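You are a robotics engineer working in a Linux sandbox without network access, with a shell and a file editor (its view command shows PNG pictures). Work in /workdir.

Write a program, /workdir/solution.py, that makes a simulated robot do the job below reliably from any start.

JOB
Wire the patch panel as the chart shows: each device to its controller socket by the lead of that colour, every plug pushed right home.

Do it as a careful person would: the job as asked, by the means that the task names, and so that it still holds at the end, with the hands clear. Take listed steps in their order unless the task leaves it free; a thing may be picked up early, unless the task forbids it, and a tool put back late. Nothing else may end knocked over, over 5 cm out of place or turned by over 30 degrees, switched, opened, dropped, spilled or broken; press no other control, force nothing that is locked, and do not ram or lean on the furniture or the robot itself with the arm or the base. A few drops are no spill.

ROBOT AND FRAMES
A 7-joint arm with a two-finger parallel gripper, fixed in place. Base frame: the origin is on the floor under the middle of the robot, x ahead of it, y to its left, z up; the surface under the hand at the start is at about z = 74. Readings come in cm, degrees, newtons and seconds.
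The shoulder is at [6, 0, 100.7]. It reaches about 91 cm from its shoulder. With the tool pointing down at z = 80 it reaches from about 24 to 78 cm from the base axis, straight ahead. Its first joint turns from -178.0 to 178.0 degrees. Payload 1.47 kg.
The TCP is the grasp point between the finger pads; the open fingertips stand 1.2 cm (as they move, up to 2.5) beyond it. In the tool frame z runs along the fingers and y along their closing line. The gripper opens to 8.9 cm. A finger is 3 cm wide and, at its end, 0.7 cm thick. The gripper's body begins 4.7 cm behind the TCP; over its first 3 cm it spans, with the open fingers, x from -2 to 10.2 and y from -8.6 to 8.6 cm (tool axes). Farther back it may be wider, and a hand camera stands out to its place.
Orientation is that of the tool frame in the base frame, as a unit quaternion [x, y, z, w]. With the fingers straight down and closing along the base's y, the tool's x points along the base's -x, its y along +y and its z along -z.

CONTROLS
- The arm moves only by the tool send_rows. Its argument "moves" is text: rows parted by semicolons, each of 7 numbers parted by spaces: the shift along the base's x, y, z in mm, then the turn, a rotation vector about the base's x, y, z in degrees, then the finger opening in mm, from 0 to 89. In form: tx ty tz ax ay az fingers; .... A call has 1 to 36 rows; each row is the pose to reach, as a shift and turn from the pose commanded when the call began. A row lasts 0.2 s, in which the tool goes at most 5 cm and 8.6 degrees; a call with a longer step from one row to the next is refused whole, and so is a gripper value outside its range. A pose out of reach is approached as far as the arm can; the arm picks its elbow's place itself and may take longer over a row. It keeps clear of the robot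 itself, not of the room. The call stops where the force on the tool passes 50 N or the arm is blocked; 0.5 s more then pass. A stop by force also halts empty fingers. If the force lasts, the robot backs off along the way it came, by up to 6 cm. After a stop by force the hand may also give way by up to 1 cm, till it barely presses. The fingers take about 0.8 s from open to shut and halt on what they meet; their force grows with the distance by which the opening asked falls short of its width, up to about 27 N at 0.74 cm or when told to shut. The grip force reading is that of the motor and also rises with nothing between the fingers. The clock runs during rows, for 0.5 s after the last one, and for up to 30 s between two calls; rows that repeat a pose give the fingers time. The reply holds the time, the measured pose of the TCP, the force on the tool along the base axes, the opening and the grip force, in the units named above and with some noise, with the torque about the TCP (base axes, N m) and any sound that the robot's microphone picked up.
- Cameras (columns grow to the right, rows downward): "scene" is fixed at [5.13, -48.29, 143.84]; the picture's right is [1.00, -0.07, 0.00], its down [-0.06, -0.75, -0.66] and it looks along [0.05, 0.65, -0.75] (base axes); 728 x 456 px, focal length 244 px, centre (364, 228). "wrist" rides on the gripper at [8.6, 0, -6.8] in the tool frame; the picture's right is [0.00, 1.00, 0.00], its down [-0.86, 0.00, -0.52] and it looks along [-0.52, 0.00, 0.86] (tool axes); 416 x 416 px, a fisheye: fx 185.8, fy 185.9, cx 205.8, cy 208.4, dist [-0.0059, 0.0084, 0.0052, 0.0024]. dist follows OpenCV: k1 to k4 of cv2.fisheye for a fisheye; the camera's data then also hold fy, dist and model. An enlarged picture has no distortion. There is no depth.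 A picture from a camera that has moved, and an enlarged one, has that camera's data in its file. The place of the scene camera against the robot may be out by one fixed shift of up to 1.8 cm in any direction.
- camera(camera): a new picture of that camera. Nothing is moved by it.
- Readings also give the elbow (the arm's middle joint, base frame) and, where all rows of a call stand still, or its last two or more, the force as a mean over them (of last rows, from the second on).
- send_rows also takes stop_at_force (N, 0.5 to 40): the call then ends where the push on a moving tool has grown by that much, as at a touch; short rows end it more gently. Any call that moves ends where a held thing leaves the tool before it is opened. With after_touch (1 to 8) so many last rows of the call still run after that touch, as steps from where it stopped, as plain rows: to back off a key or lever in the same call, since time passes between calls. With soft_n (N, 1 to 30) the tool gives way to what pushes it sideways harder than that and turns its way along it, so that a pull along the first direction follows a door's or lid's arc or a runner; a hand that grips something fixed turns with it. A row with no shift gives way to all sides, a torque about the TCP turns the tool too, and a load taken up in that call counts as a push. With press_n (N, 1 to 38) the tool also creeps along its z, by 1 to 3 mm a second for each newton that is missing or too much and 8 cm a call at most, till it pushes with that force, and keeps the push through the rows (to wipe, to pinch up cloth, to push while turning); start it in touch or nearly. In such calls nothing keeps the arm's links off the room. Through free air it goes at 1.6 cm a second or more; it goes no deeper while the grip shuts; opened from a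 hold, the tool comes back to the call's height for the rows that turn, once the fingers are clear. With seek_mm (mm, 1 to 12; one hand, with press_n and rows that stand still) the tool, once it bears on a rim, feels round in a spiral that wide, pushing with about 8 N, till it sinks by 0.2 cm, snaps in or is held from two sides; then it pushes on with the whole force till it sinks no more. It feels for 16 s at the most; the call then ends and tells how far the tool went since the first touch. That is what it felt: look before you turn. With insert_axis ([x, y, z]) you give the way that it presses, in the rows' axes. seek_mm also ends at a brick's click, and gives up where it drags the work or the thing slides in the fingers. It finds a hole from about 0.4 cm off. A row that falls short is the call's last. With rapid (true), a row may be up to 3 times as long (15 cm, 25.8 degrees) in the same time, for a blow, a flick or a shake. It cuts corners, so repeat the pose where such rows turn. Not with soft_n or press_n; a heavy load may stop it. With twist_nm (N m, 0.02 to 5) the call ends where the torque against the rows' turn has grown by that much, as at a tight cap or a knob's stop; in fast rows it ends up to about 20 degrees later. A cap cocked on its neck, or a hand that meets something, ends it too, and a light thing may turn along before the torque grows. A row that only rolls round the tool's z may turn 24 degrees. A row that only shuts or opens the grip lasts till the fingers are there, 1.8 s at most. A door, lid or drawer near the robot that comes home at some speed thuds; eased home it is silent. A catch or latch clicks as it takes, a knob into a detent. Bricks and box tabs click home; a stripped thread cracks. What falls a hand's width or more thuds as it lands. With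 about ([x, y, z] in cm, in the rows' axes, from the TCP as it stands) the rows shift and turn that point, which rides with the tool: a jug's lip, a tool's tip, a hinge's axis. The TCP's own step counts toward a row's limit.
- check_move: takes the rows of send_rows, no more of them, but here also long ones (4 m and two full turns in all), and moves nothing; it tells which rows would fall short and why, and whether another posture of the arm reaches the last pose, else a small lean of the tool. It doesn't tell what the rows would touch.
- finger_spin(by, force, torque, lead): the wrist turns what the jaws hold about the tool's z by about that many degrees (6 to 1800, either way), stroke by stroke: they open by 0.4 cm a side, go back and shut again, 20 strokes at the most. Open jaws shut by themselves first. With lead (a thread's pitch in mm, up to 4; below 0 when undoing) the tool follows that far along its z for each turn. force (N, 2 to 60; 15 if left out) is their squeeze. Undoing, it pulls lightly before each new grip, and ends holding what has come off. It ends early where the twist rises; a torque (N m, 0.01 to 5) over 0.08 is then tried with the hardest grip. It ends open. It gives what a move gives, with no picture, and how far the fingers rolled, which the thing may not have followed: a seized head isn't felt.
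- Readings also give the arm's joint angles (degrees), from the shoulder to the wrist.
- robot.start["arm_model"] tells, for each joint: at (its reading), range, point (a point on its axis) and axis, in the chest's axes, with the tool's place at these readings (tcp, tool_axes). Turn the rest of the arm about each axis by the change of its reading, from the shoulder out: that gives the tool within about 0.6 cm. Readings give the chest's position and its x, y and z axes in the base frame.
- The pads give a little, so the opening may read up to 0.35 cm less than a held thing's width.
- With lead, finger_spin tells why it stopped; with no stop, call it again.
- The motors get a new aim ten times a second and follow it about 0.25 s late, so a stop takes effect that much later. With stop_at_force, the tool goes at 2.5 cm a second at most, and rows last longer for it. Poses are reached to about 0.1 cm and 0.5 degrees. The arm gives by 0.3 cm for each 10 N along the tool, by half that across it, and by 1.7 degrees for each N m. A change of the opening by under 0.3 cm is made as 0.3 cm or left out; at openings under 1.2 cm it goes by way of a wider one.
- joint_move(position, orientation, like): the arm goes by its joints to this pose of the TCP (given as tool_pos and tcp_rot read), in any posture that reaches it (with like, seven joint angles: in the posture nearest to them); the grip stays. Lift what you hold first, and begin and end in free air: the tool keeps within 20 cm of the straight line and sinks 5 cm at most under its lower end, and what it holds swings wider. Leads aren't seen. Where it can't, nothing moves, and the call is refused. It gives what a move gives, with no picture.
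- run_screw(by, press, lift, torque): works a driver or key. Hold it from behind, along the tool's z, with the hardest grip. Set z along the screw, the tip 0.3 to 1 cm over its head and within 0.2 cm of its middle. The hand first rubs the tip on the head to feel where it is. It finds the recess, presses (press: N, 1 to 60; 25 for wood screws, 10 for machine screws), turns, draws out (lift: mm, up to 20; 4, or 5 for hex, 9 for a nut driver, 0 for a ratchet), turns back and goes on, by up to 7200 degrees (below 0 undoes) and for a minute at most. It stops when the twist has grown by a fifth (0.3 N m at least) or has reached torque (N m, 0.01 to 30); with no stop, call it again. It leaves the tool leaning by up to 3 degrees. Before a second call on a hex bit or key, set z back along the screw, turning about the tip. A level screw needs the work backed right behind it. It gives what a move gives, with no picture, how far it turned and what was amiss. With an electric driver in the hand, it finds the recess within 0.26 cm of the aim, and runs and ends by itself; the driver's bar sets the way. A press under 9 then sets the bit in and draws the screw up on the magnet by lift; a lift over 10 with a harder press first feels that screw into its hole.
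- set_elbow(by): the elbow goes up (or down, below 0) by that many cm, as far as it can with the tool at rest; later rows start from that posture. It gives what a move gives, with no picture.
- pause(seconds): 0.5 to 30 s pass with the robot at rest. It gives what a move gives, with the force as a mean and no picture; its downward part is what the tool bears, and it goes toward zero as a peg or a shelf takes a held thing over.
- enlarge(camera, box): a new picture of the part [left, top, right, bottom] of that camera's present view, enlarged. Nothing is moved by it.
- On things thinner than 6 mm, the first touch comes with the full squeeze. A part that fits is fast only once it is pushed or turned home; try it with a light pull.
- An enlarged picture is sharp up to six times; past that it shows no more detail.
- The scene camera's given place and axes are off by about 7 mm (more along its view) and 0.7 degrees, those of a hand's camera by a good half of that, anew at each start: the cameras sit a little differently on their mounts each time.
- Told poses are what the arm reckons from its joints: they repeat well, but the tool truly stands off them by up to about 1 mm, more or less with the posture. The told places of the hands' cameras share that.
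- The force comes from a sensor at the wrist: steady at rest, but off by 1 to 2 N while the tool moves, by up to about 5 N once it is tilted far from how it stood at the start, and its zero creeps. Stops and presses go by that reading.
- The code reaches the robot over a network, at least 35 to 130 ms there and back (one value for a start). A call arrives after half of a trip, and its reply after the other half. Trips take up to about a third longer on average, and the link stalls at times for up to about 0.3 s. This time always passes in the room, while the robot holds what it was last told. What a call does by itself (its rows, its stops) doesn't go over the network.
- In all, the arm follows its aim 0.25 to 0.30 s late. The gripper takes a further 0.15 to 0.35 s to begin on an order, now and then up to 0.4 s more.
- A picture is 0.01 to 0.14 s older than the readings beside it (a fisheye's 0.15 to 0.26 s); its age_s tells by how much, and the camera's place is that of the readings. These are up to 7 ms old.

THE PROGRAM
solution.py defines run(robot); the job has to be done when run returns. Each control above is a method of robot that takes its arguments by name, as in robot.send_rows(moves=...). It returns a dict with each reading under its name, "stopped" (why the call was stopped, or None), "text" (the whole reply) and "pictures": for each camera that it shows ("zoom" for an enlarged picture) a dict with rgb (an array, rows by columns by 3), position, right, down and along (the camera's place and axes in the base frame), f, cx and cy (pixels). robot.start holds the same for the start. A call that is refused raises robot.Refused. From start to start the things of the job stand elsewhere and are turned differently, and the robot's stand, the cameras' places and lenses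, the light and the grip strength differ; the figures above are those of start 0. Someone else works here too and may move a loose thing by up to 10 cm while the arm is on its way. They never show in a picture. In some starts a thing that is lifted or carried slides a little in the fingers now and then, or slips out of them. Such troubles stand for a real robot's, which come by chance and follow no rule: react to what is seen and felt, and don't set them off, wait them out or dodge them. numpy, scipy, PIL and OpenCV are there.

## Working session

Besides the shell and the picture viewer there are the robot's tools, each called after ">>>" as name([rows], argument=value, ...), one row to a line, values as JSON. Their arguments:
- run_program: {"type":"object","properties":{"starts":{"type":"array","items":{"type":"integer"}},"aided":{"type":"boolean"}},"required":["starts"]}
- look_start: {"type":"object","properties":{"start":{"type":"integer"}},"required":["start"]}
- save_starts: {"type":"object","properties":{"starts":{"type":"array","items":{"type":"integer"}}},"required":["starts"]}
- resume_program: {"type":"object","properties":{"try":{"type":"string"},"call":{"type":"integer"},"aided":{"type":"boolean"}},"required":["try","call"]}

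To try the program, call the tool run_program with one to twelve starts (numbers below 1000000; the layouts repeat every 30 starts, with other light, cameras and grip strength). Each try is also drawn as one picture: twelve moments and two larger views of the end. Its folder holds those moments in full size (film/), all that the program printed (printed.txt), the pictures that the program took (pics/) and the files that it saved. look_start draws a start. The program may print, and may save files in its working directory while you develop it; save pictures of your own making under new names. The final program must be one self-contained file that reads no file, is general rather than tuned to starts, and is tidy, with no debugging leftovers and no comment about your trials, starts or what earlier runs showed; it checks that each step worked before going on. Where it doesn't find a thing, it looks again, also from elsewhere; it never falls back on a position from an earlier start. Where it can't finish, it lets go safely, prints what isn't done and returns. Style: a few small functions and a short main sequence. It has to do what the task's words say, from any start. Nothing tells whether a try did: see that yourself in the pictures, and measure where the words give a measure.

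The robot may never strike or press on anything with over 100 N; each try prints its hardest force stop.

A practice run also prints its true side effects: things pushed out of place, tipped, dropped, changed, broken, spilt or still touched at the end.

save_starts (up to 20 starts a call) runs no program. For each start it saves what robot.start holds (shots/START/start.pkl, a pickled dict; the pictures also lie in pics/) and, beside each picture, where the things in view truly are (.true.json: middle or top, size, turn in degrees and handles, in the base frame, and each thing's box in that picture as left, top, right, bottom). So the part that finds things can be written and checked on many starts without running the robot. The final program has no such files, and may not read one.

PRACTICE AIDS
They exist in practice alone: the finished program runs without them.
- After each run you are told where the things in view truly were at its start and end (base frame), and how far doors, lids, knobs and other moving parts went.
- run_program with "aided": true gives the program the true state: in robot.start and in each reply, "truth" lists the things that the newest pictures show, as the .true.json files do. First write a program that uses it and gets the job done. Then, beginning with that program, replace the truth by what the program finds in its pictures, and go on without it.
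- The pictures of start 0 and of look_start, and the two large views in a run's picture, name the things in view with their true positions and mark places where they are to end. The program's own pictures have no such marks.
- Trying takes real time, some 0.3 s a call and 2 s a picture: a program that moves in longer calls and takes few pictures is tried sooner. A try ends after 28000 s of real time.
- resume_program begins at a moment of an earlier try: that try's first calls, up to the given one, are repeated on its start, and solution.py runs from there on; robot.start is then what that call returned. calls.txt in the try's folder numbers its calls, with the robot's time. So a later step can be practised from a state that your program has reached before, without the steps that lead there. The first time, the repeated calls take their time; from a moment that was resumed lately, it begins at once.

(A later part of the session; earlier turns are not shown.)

View /workdir/v/end0.jpg

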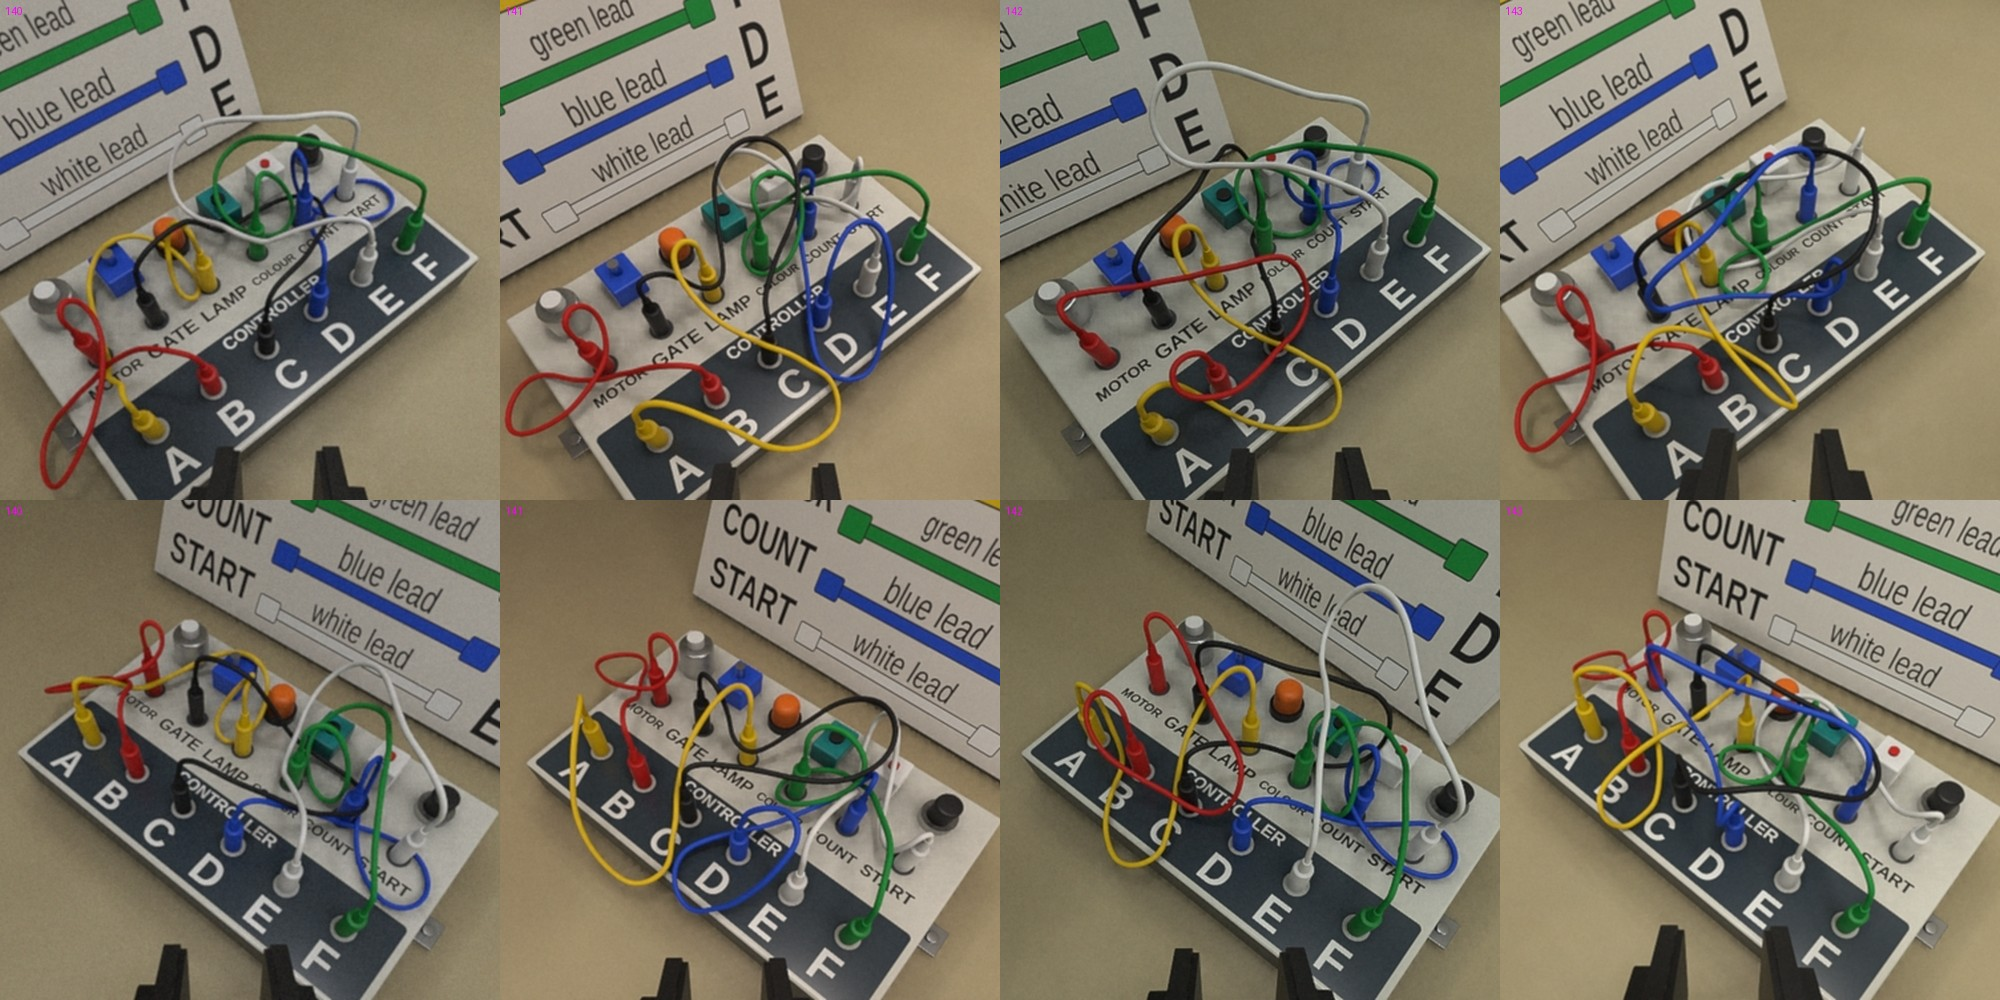

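View /workdir/v/end1.jpg

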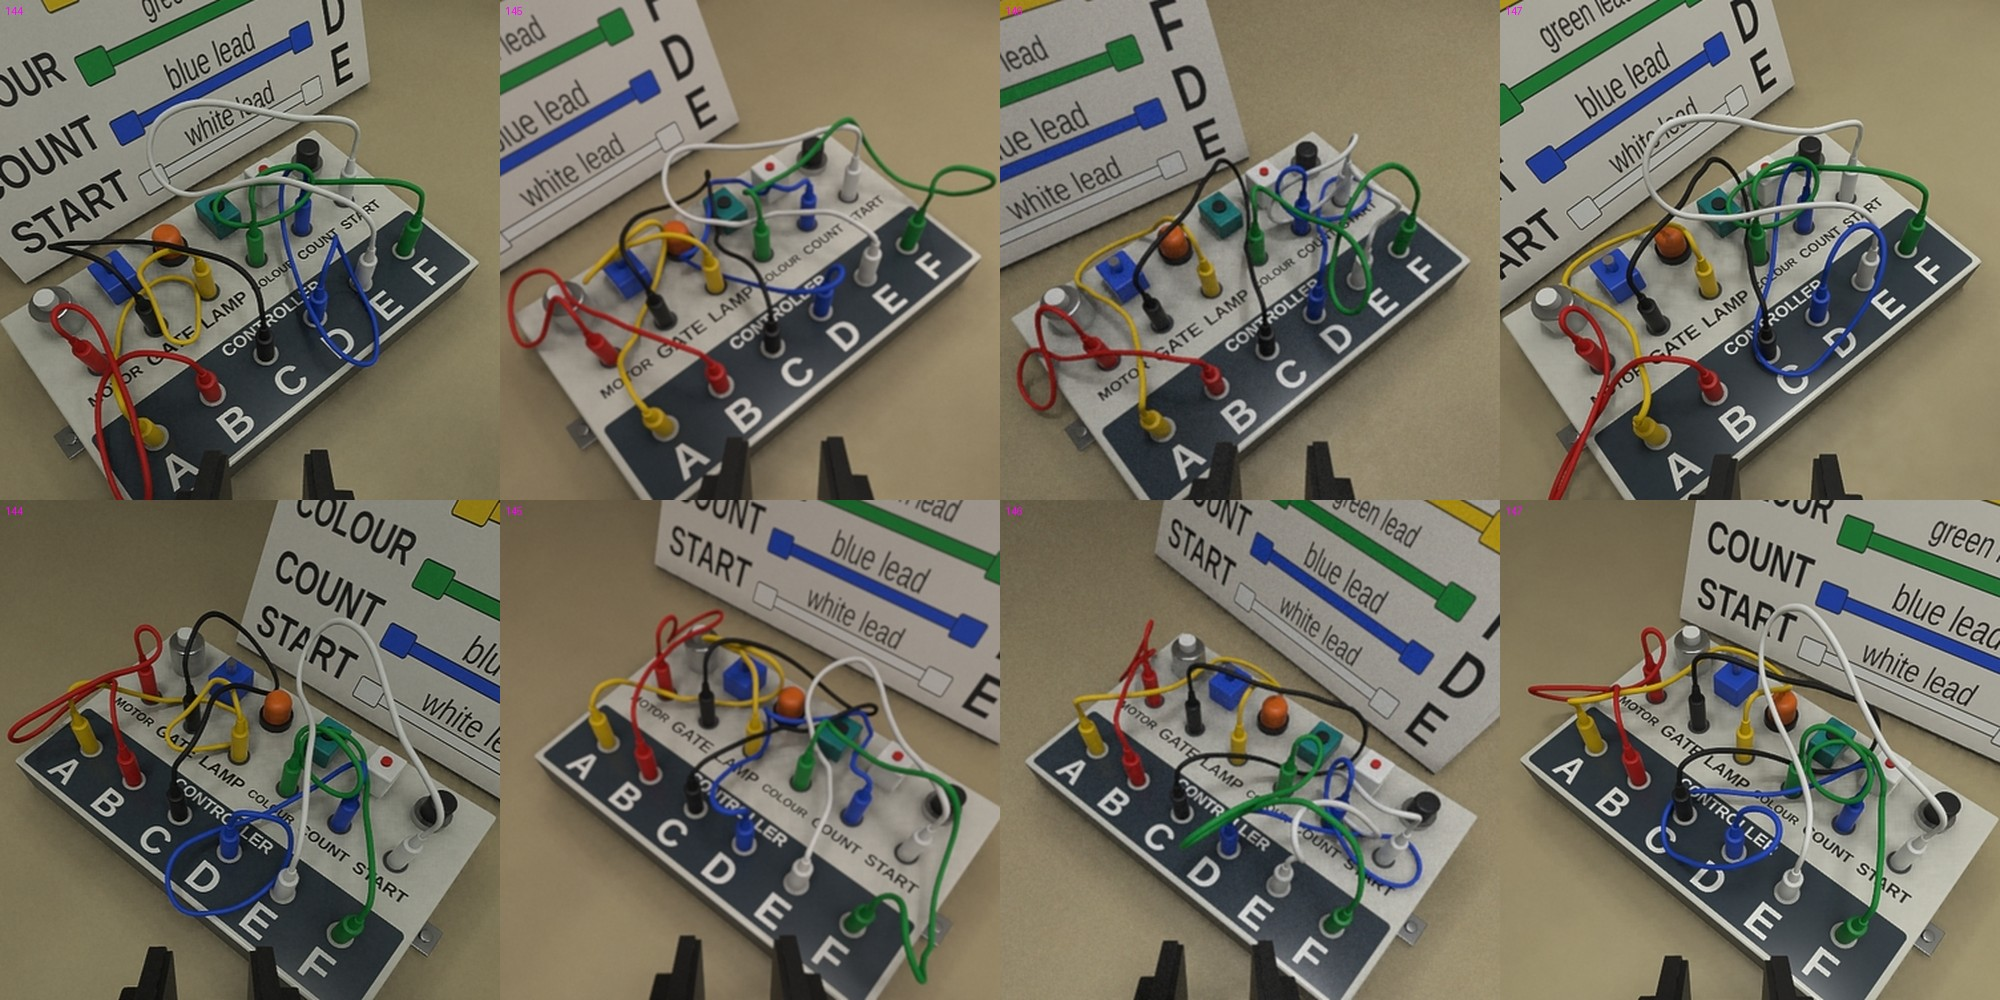

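View /workdir/v/end2.jpg

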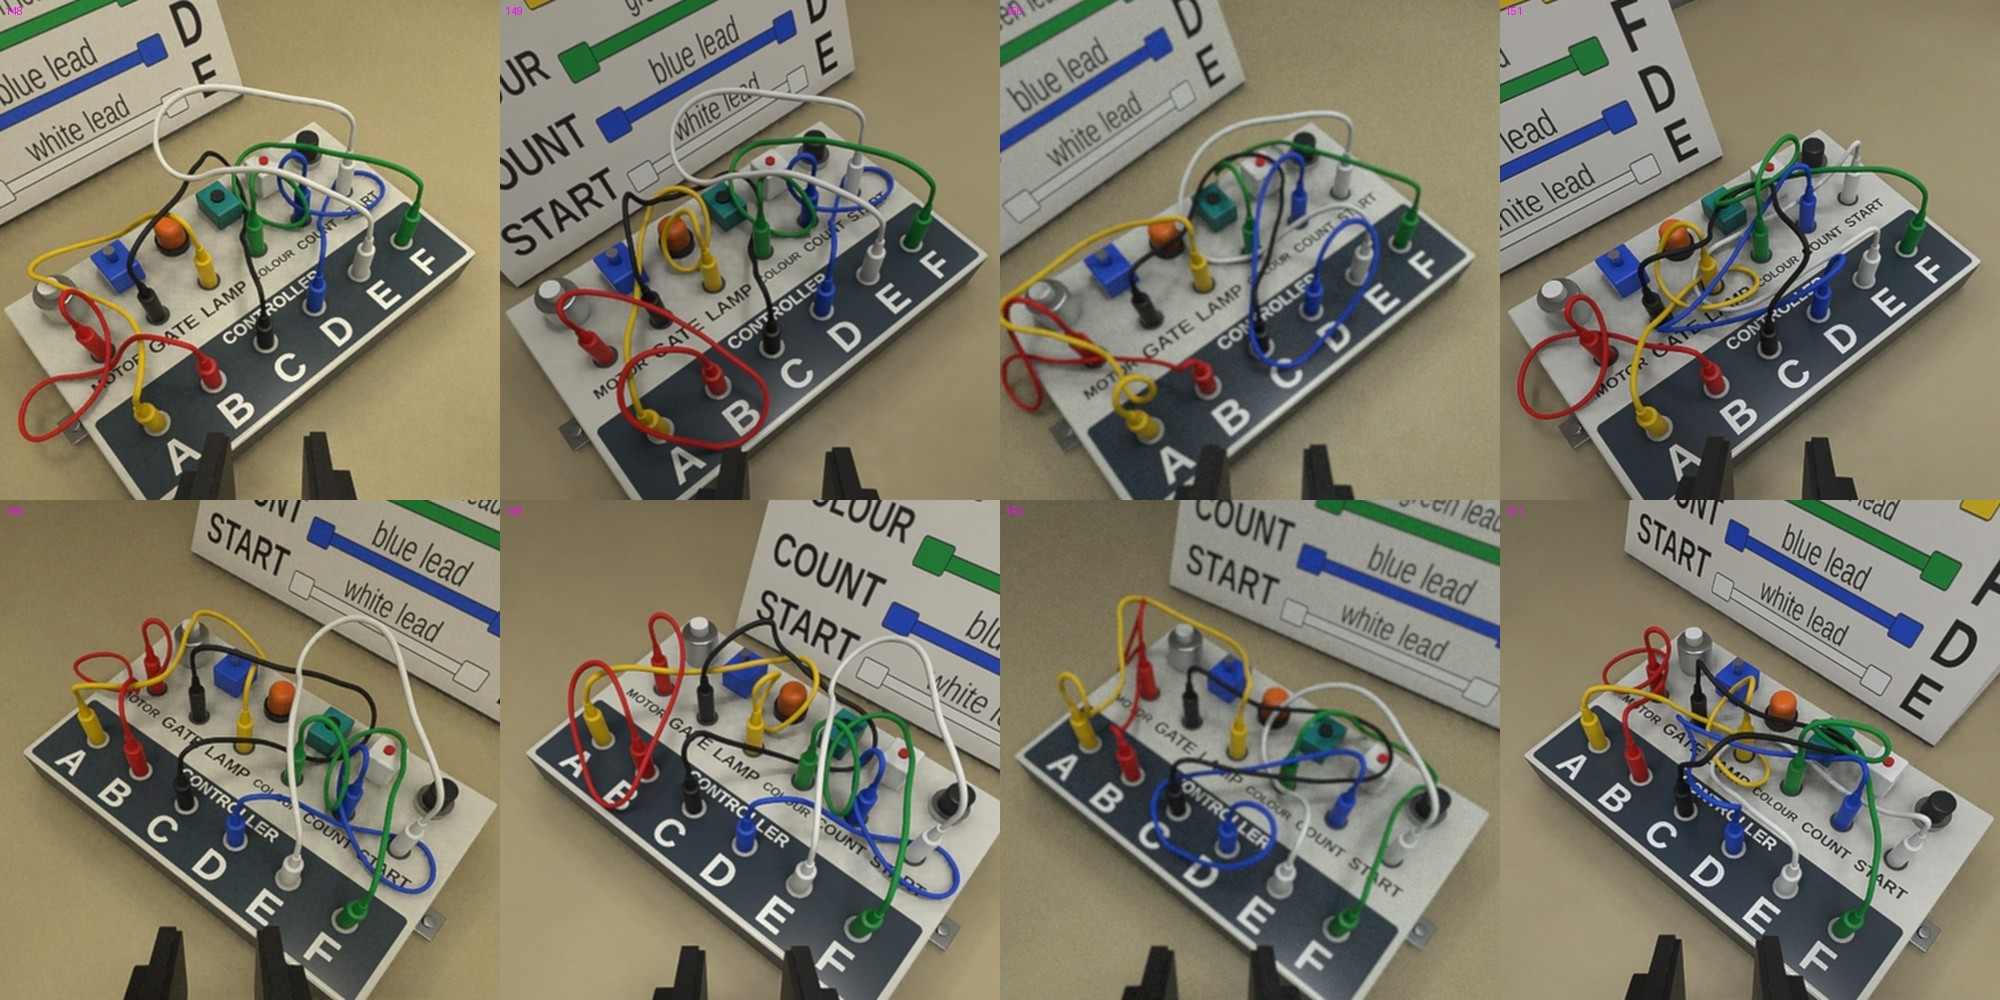

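View /workdir/v/pm_033_start145.jpg

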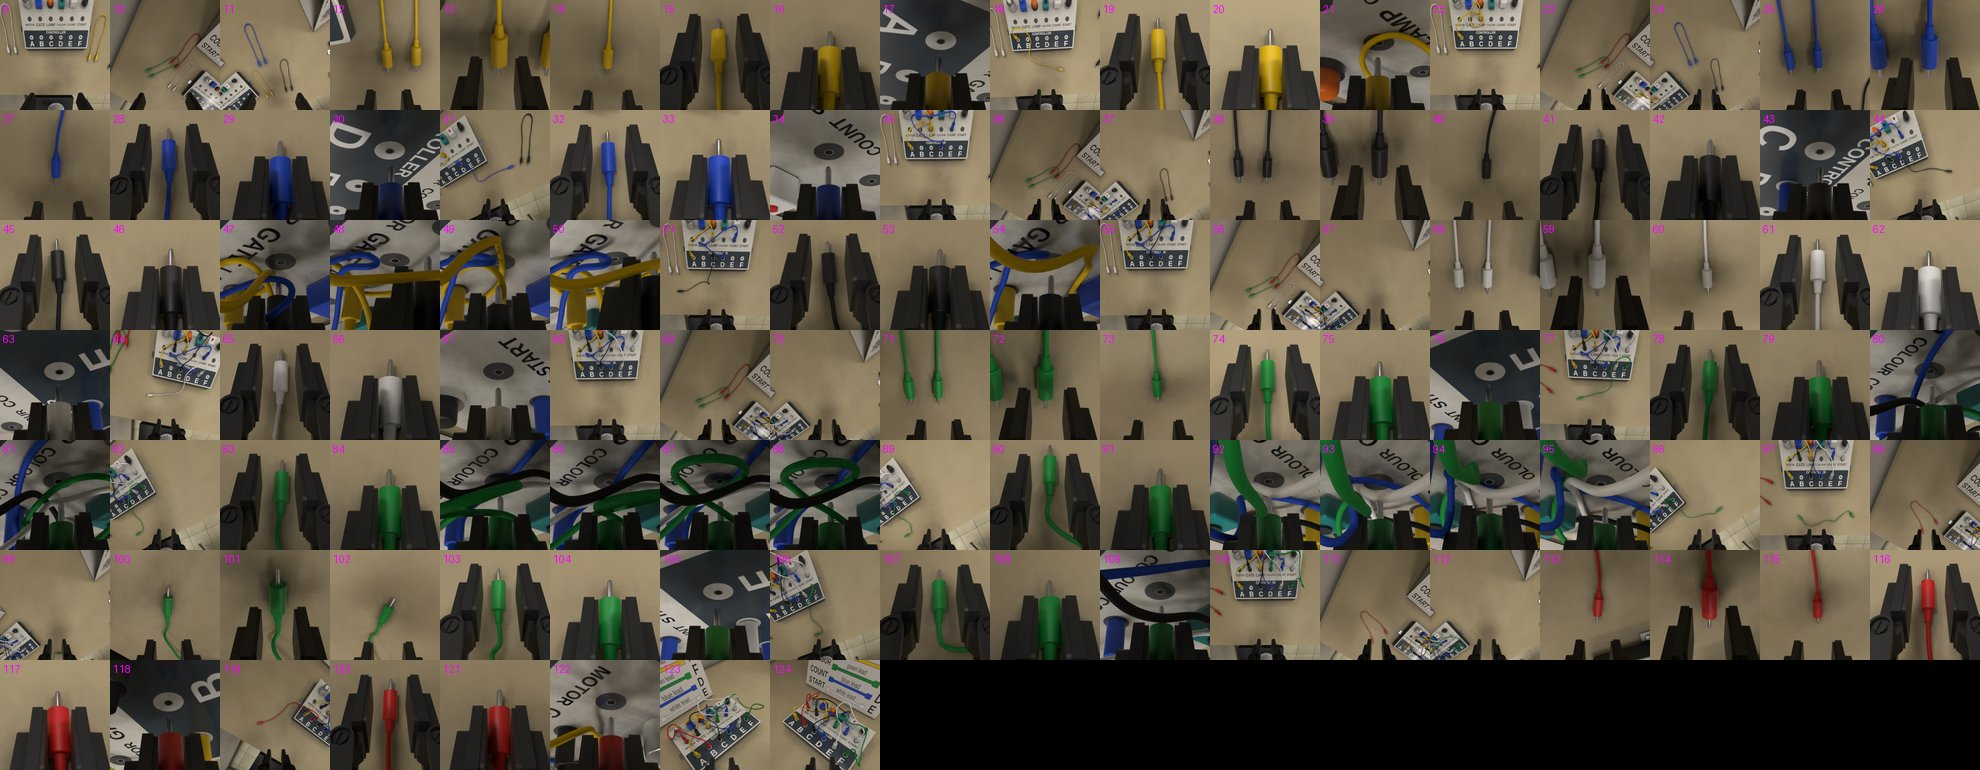

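View /workdir/v/pm_033_start150.jpg

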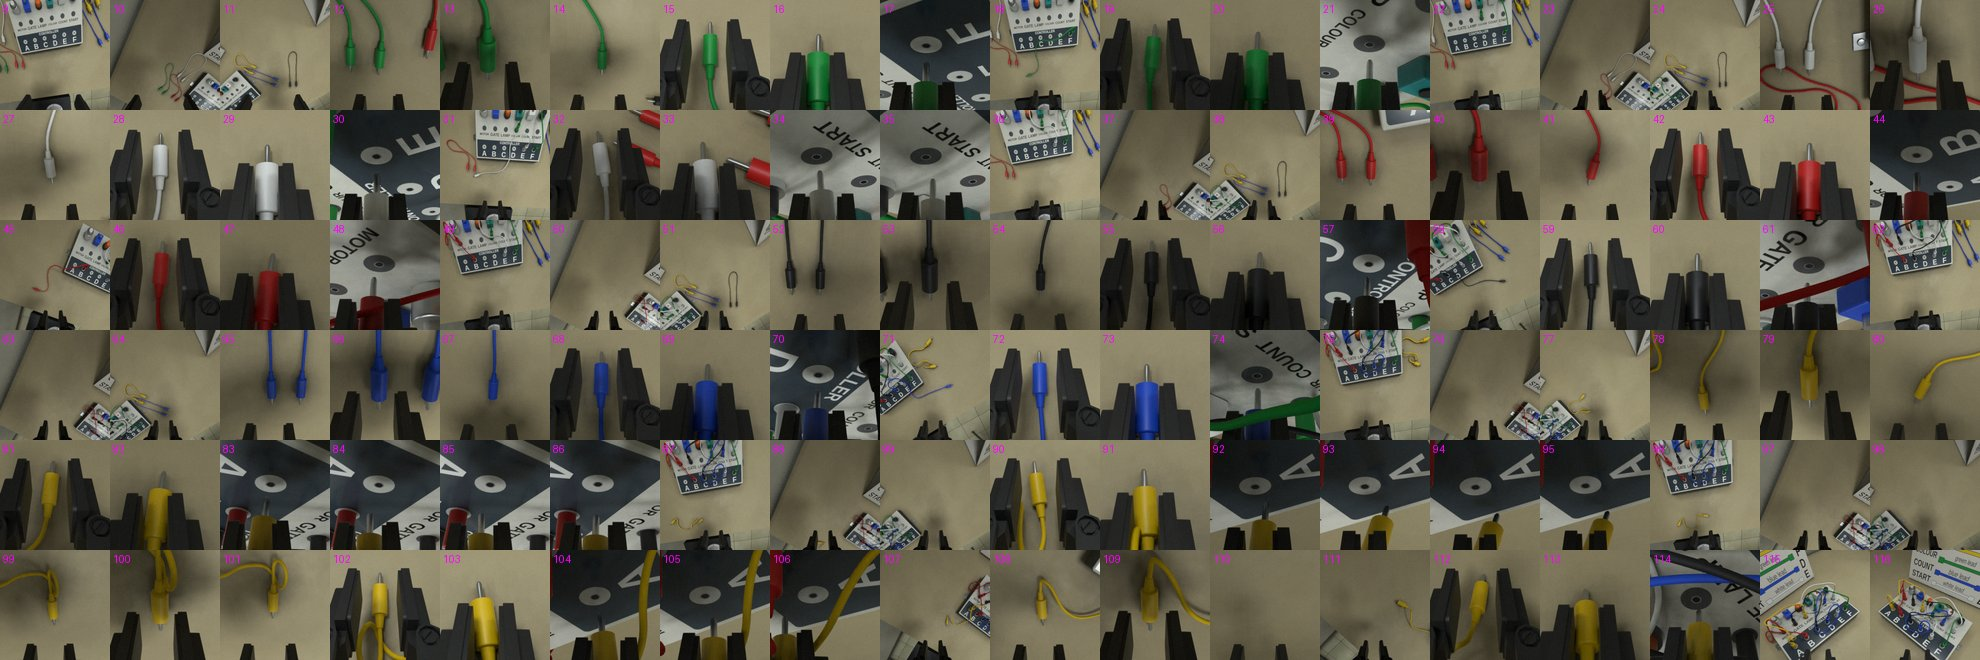

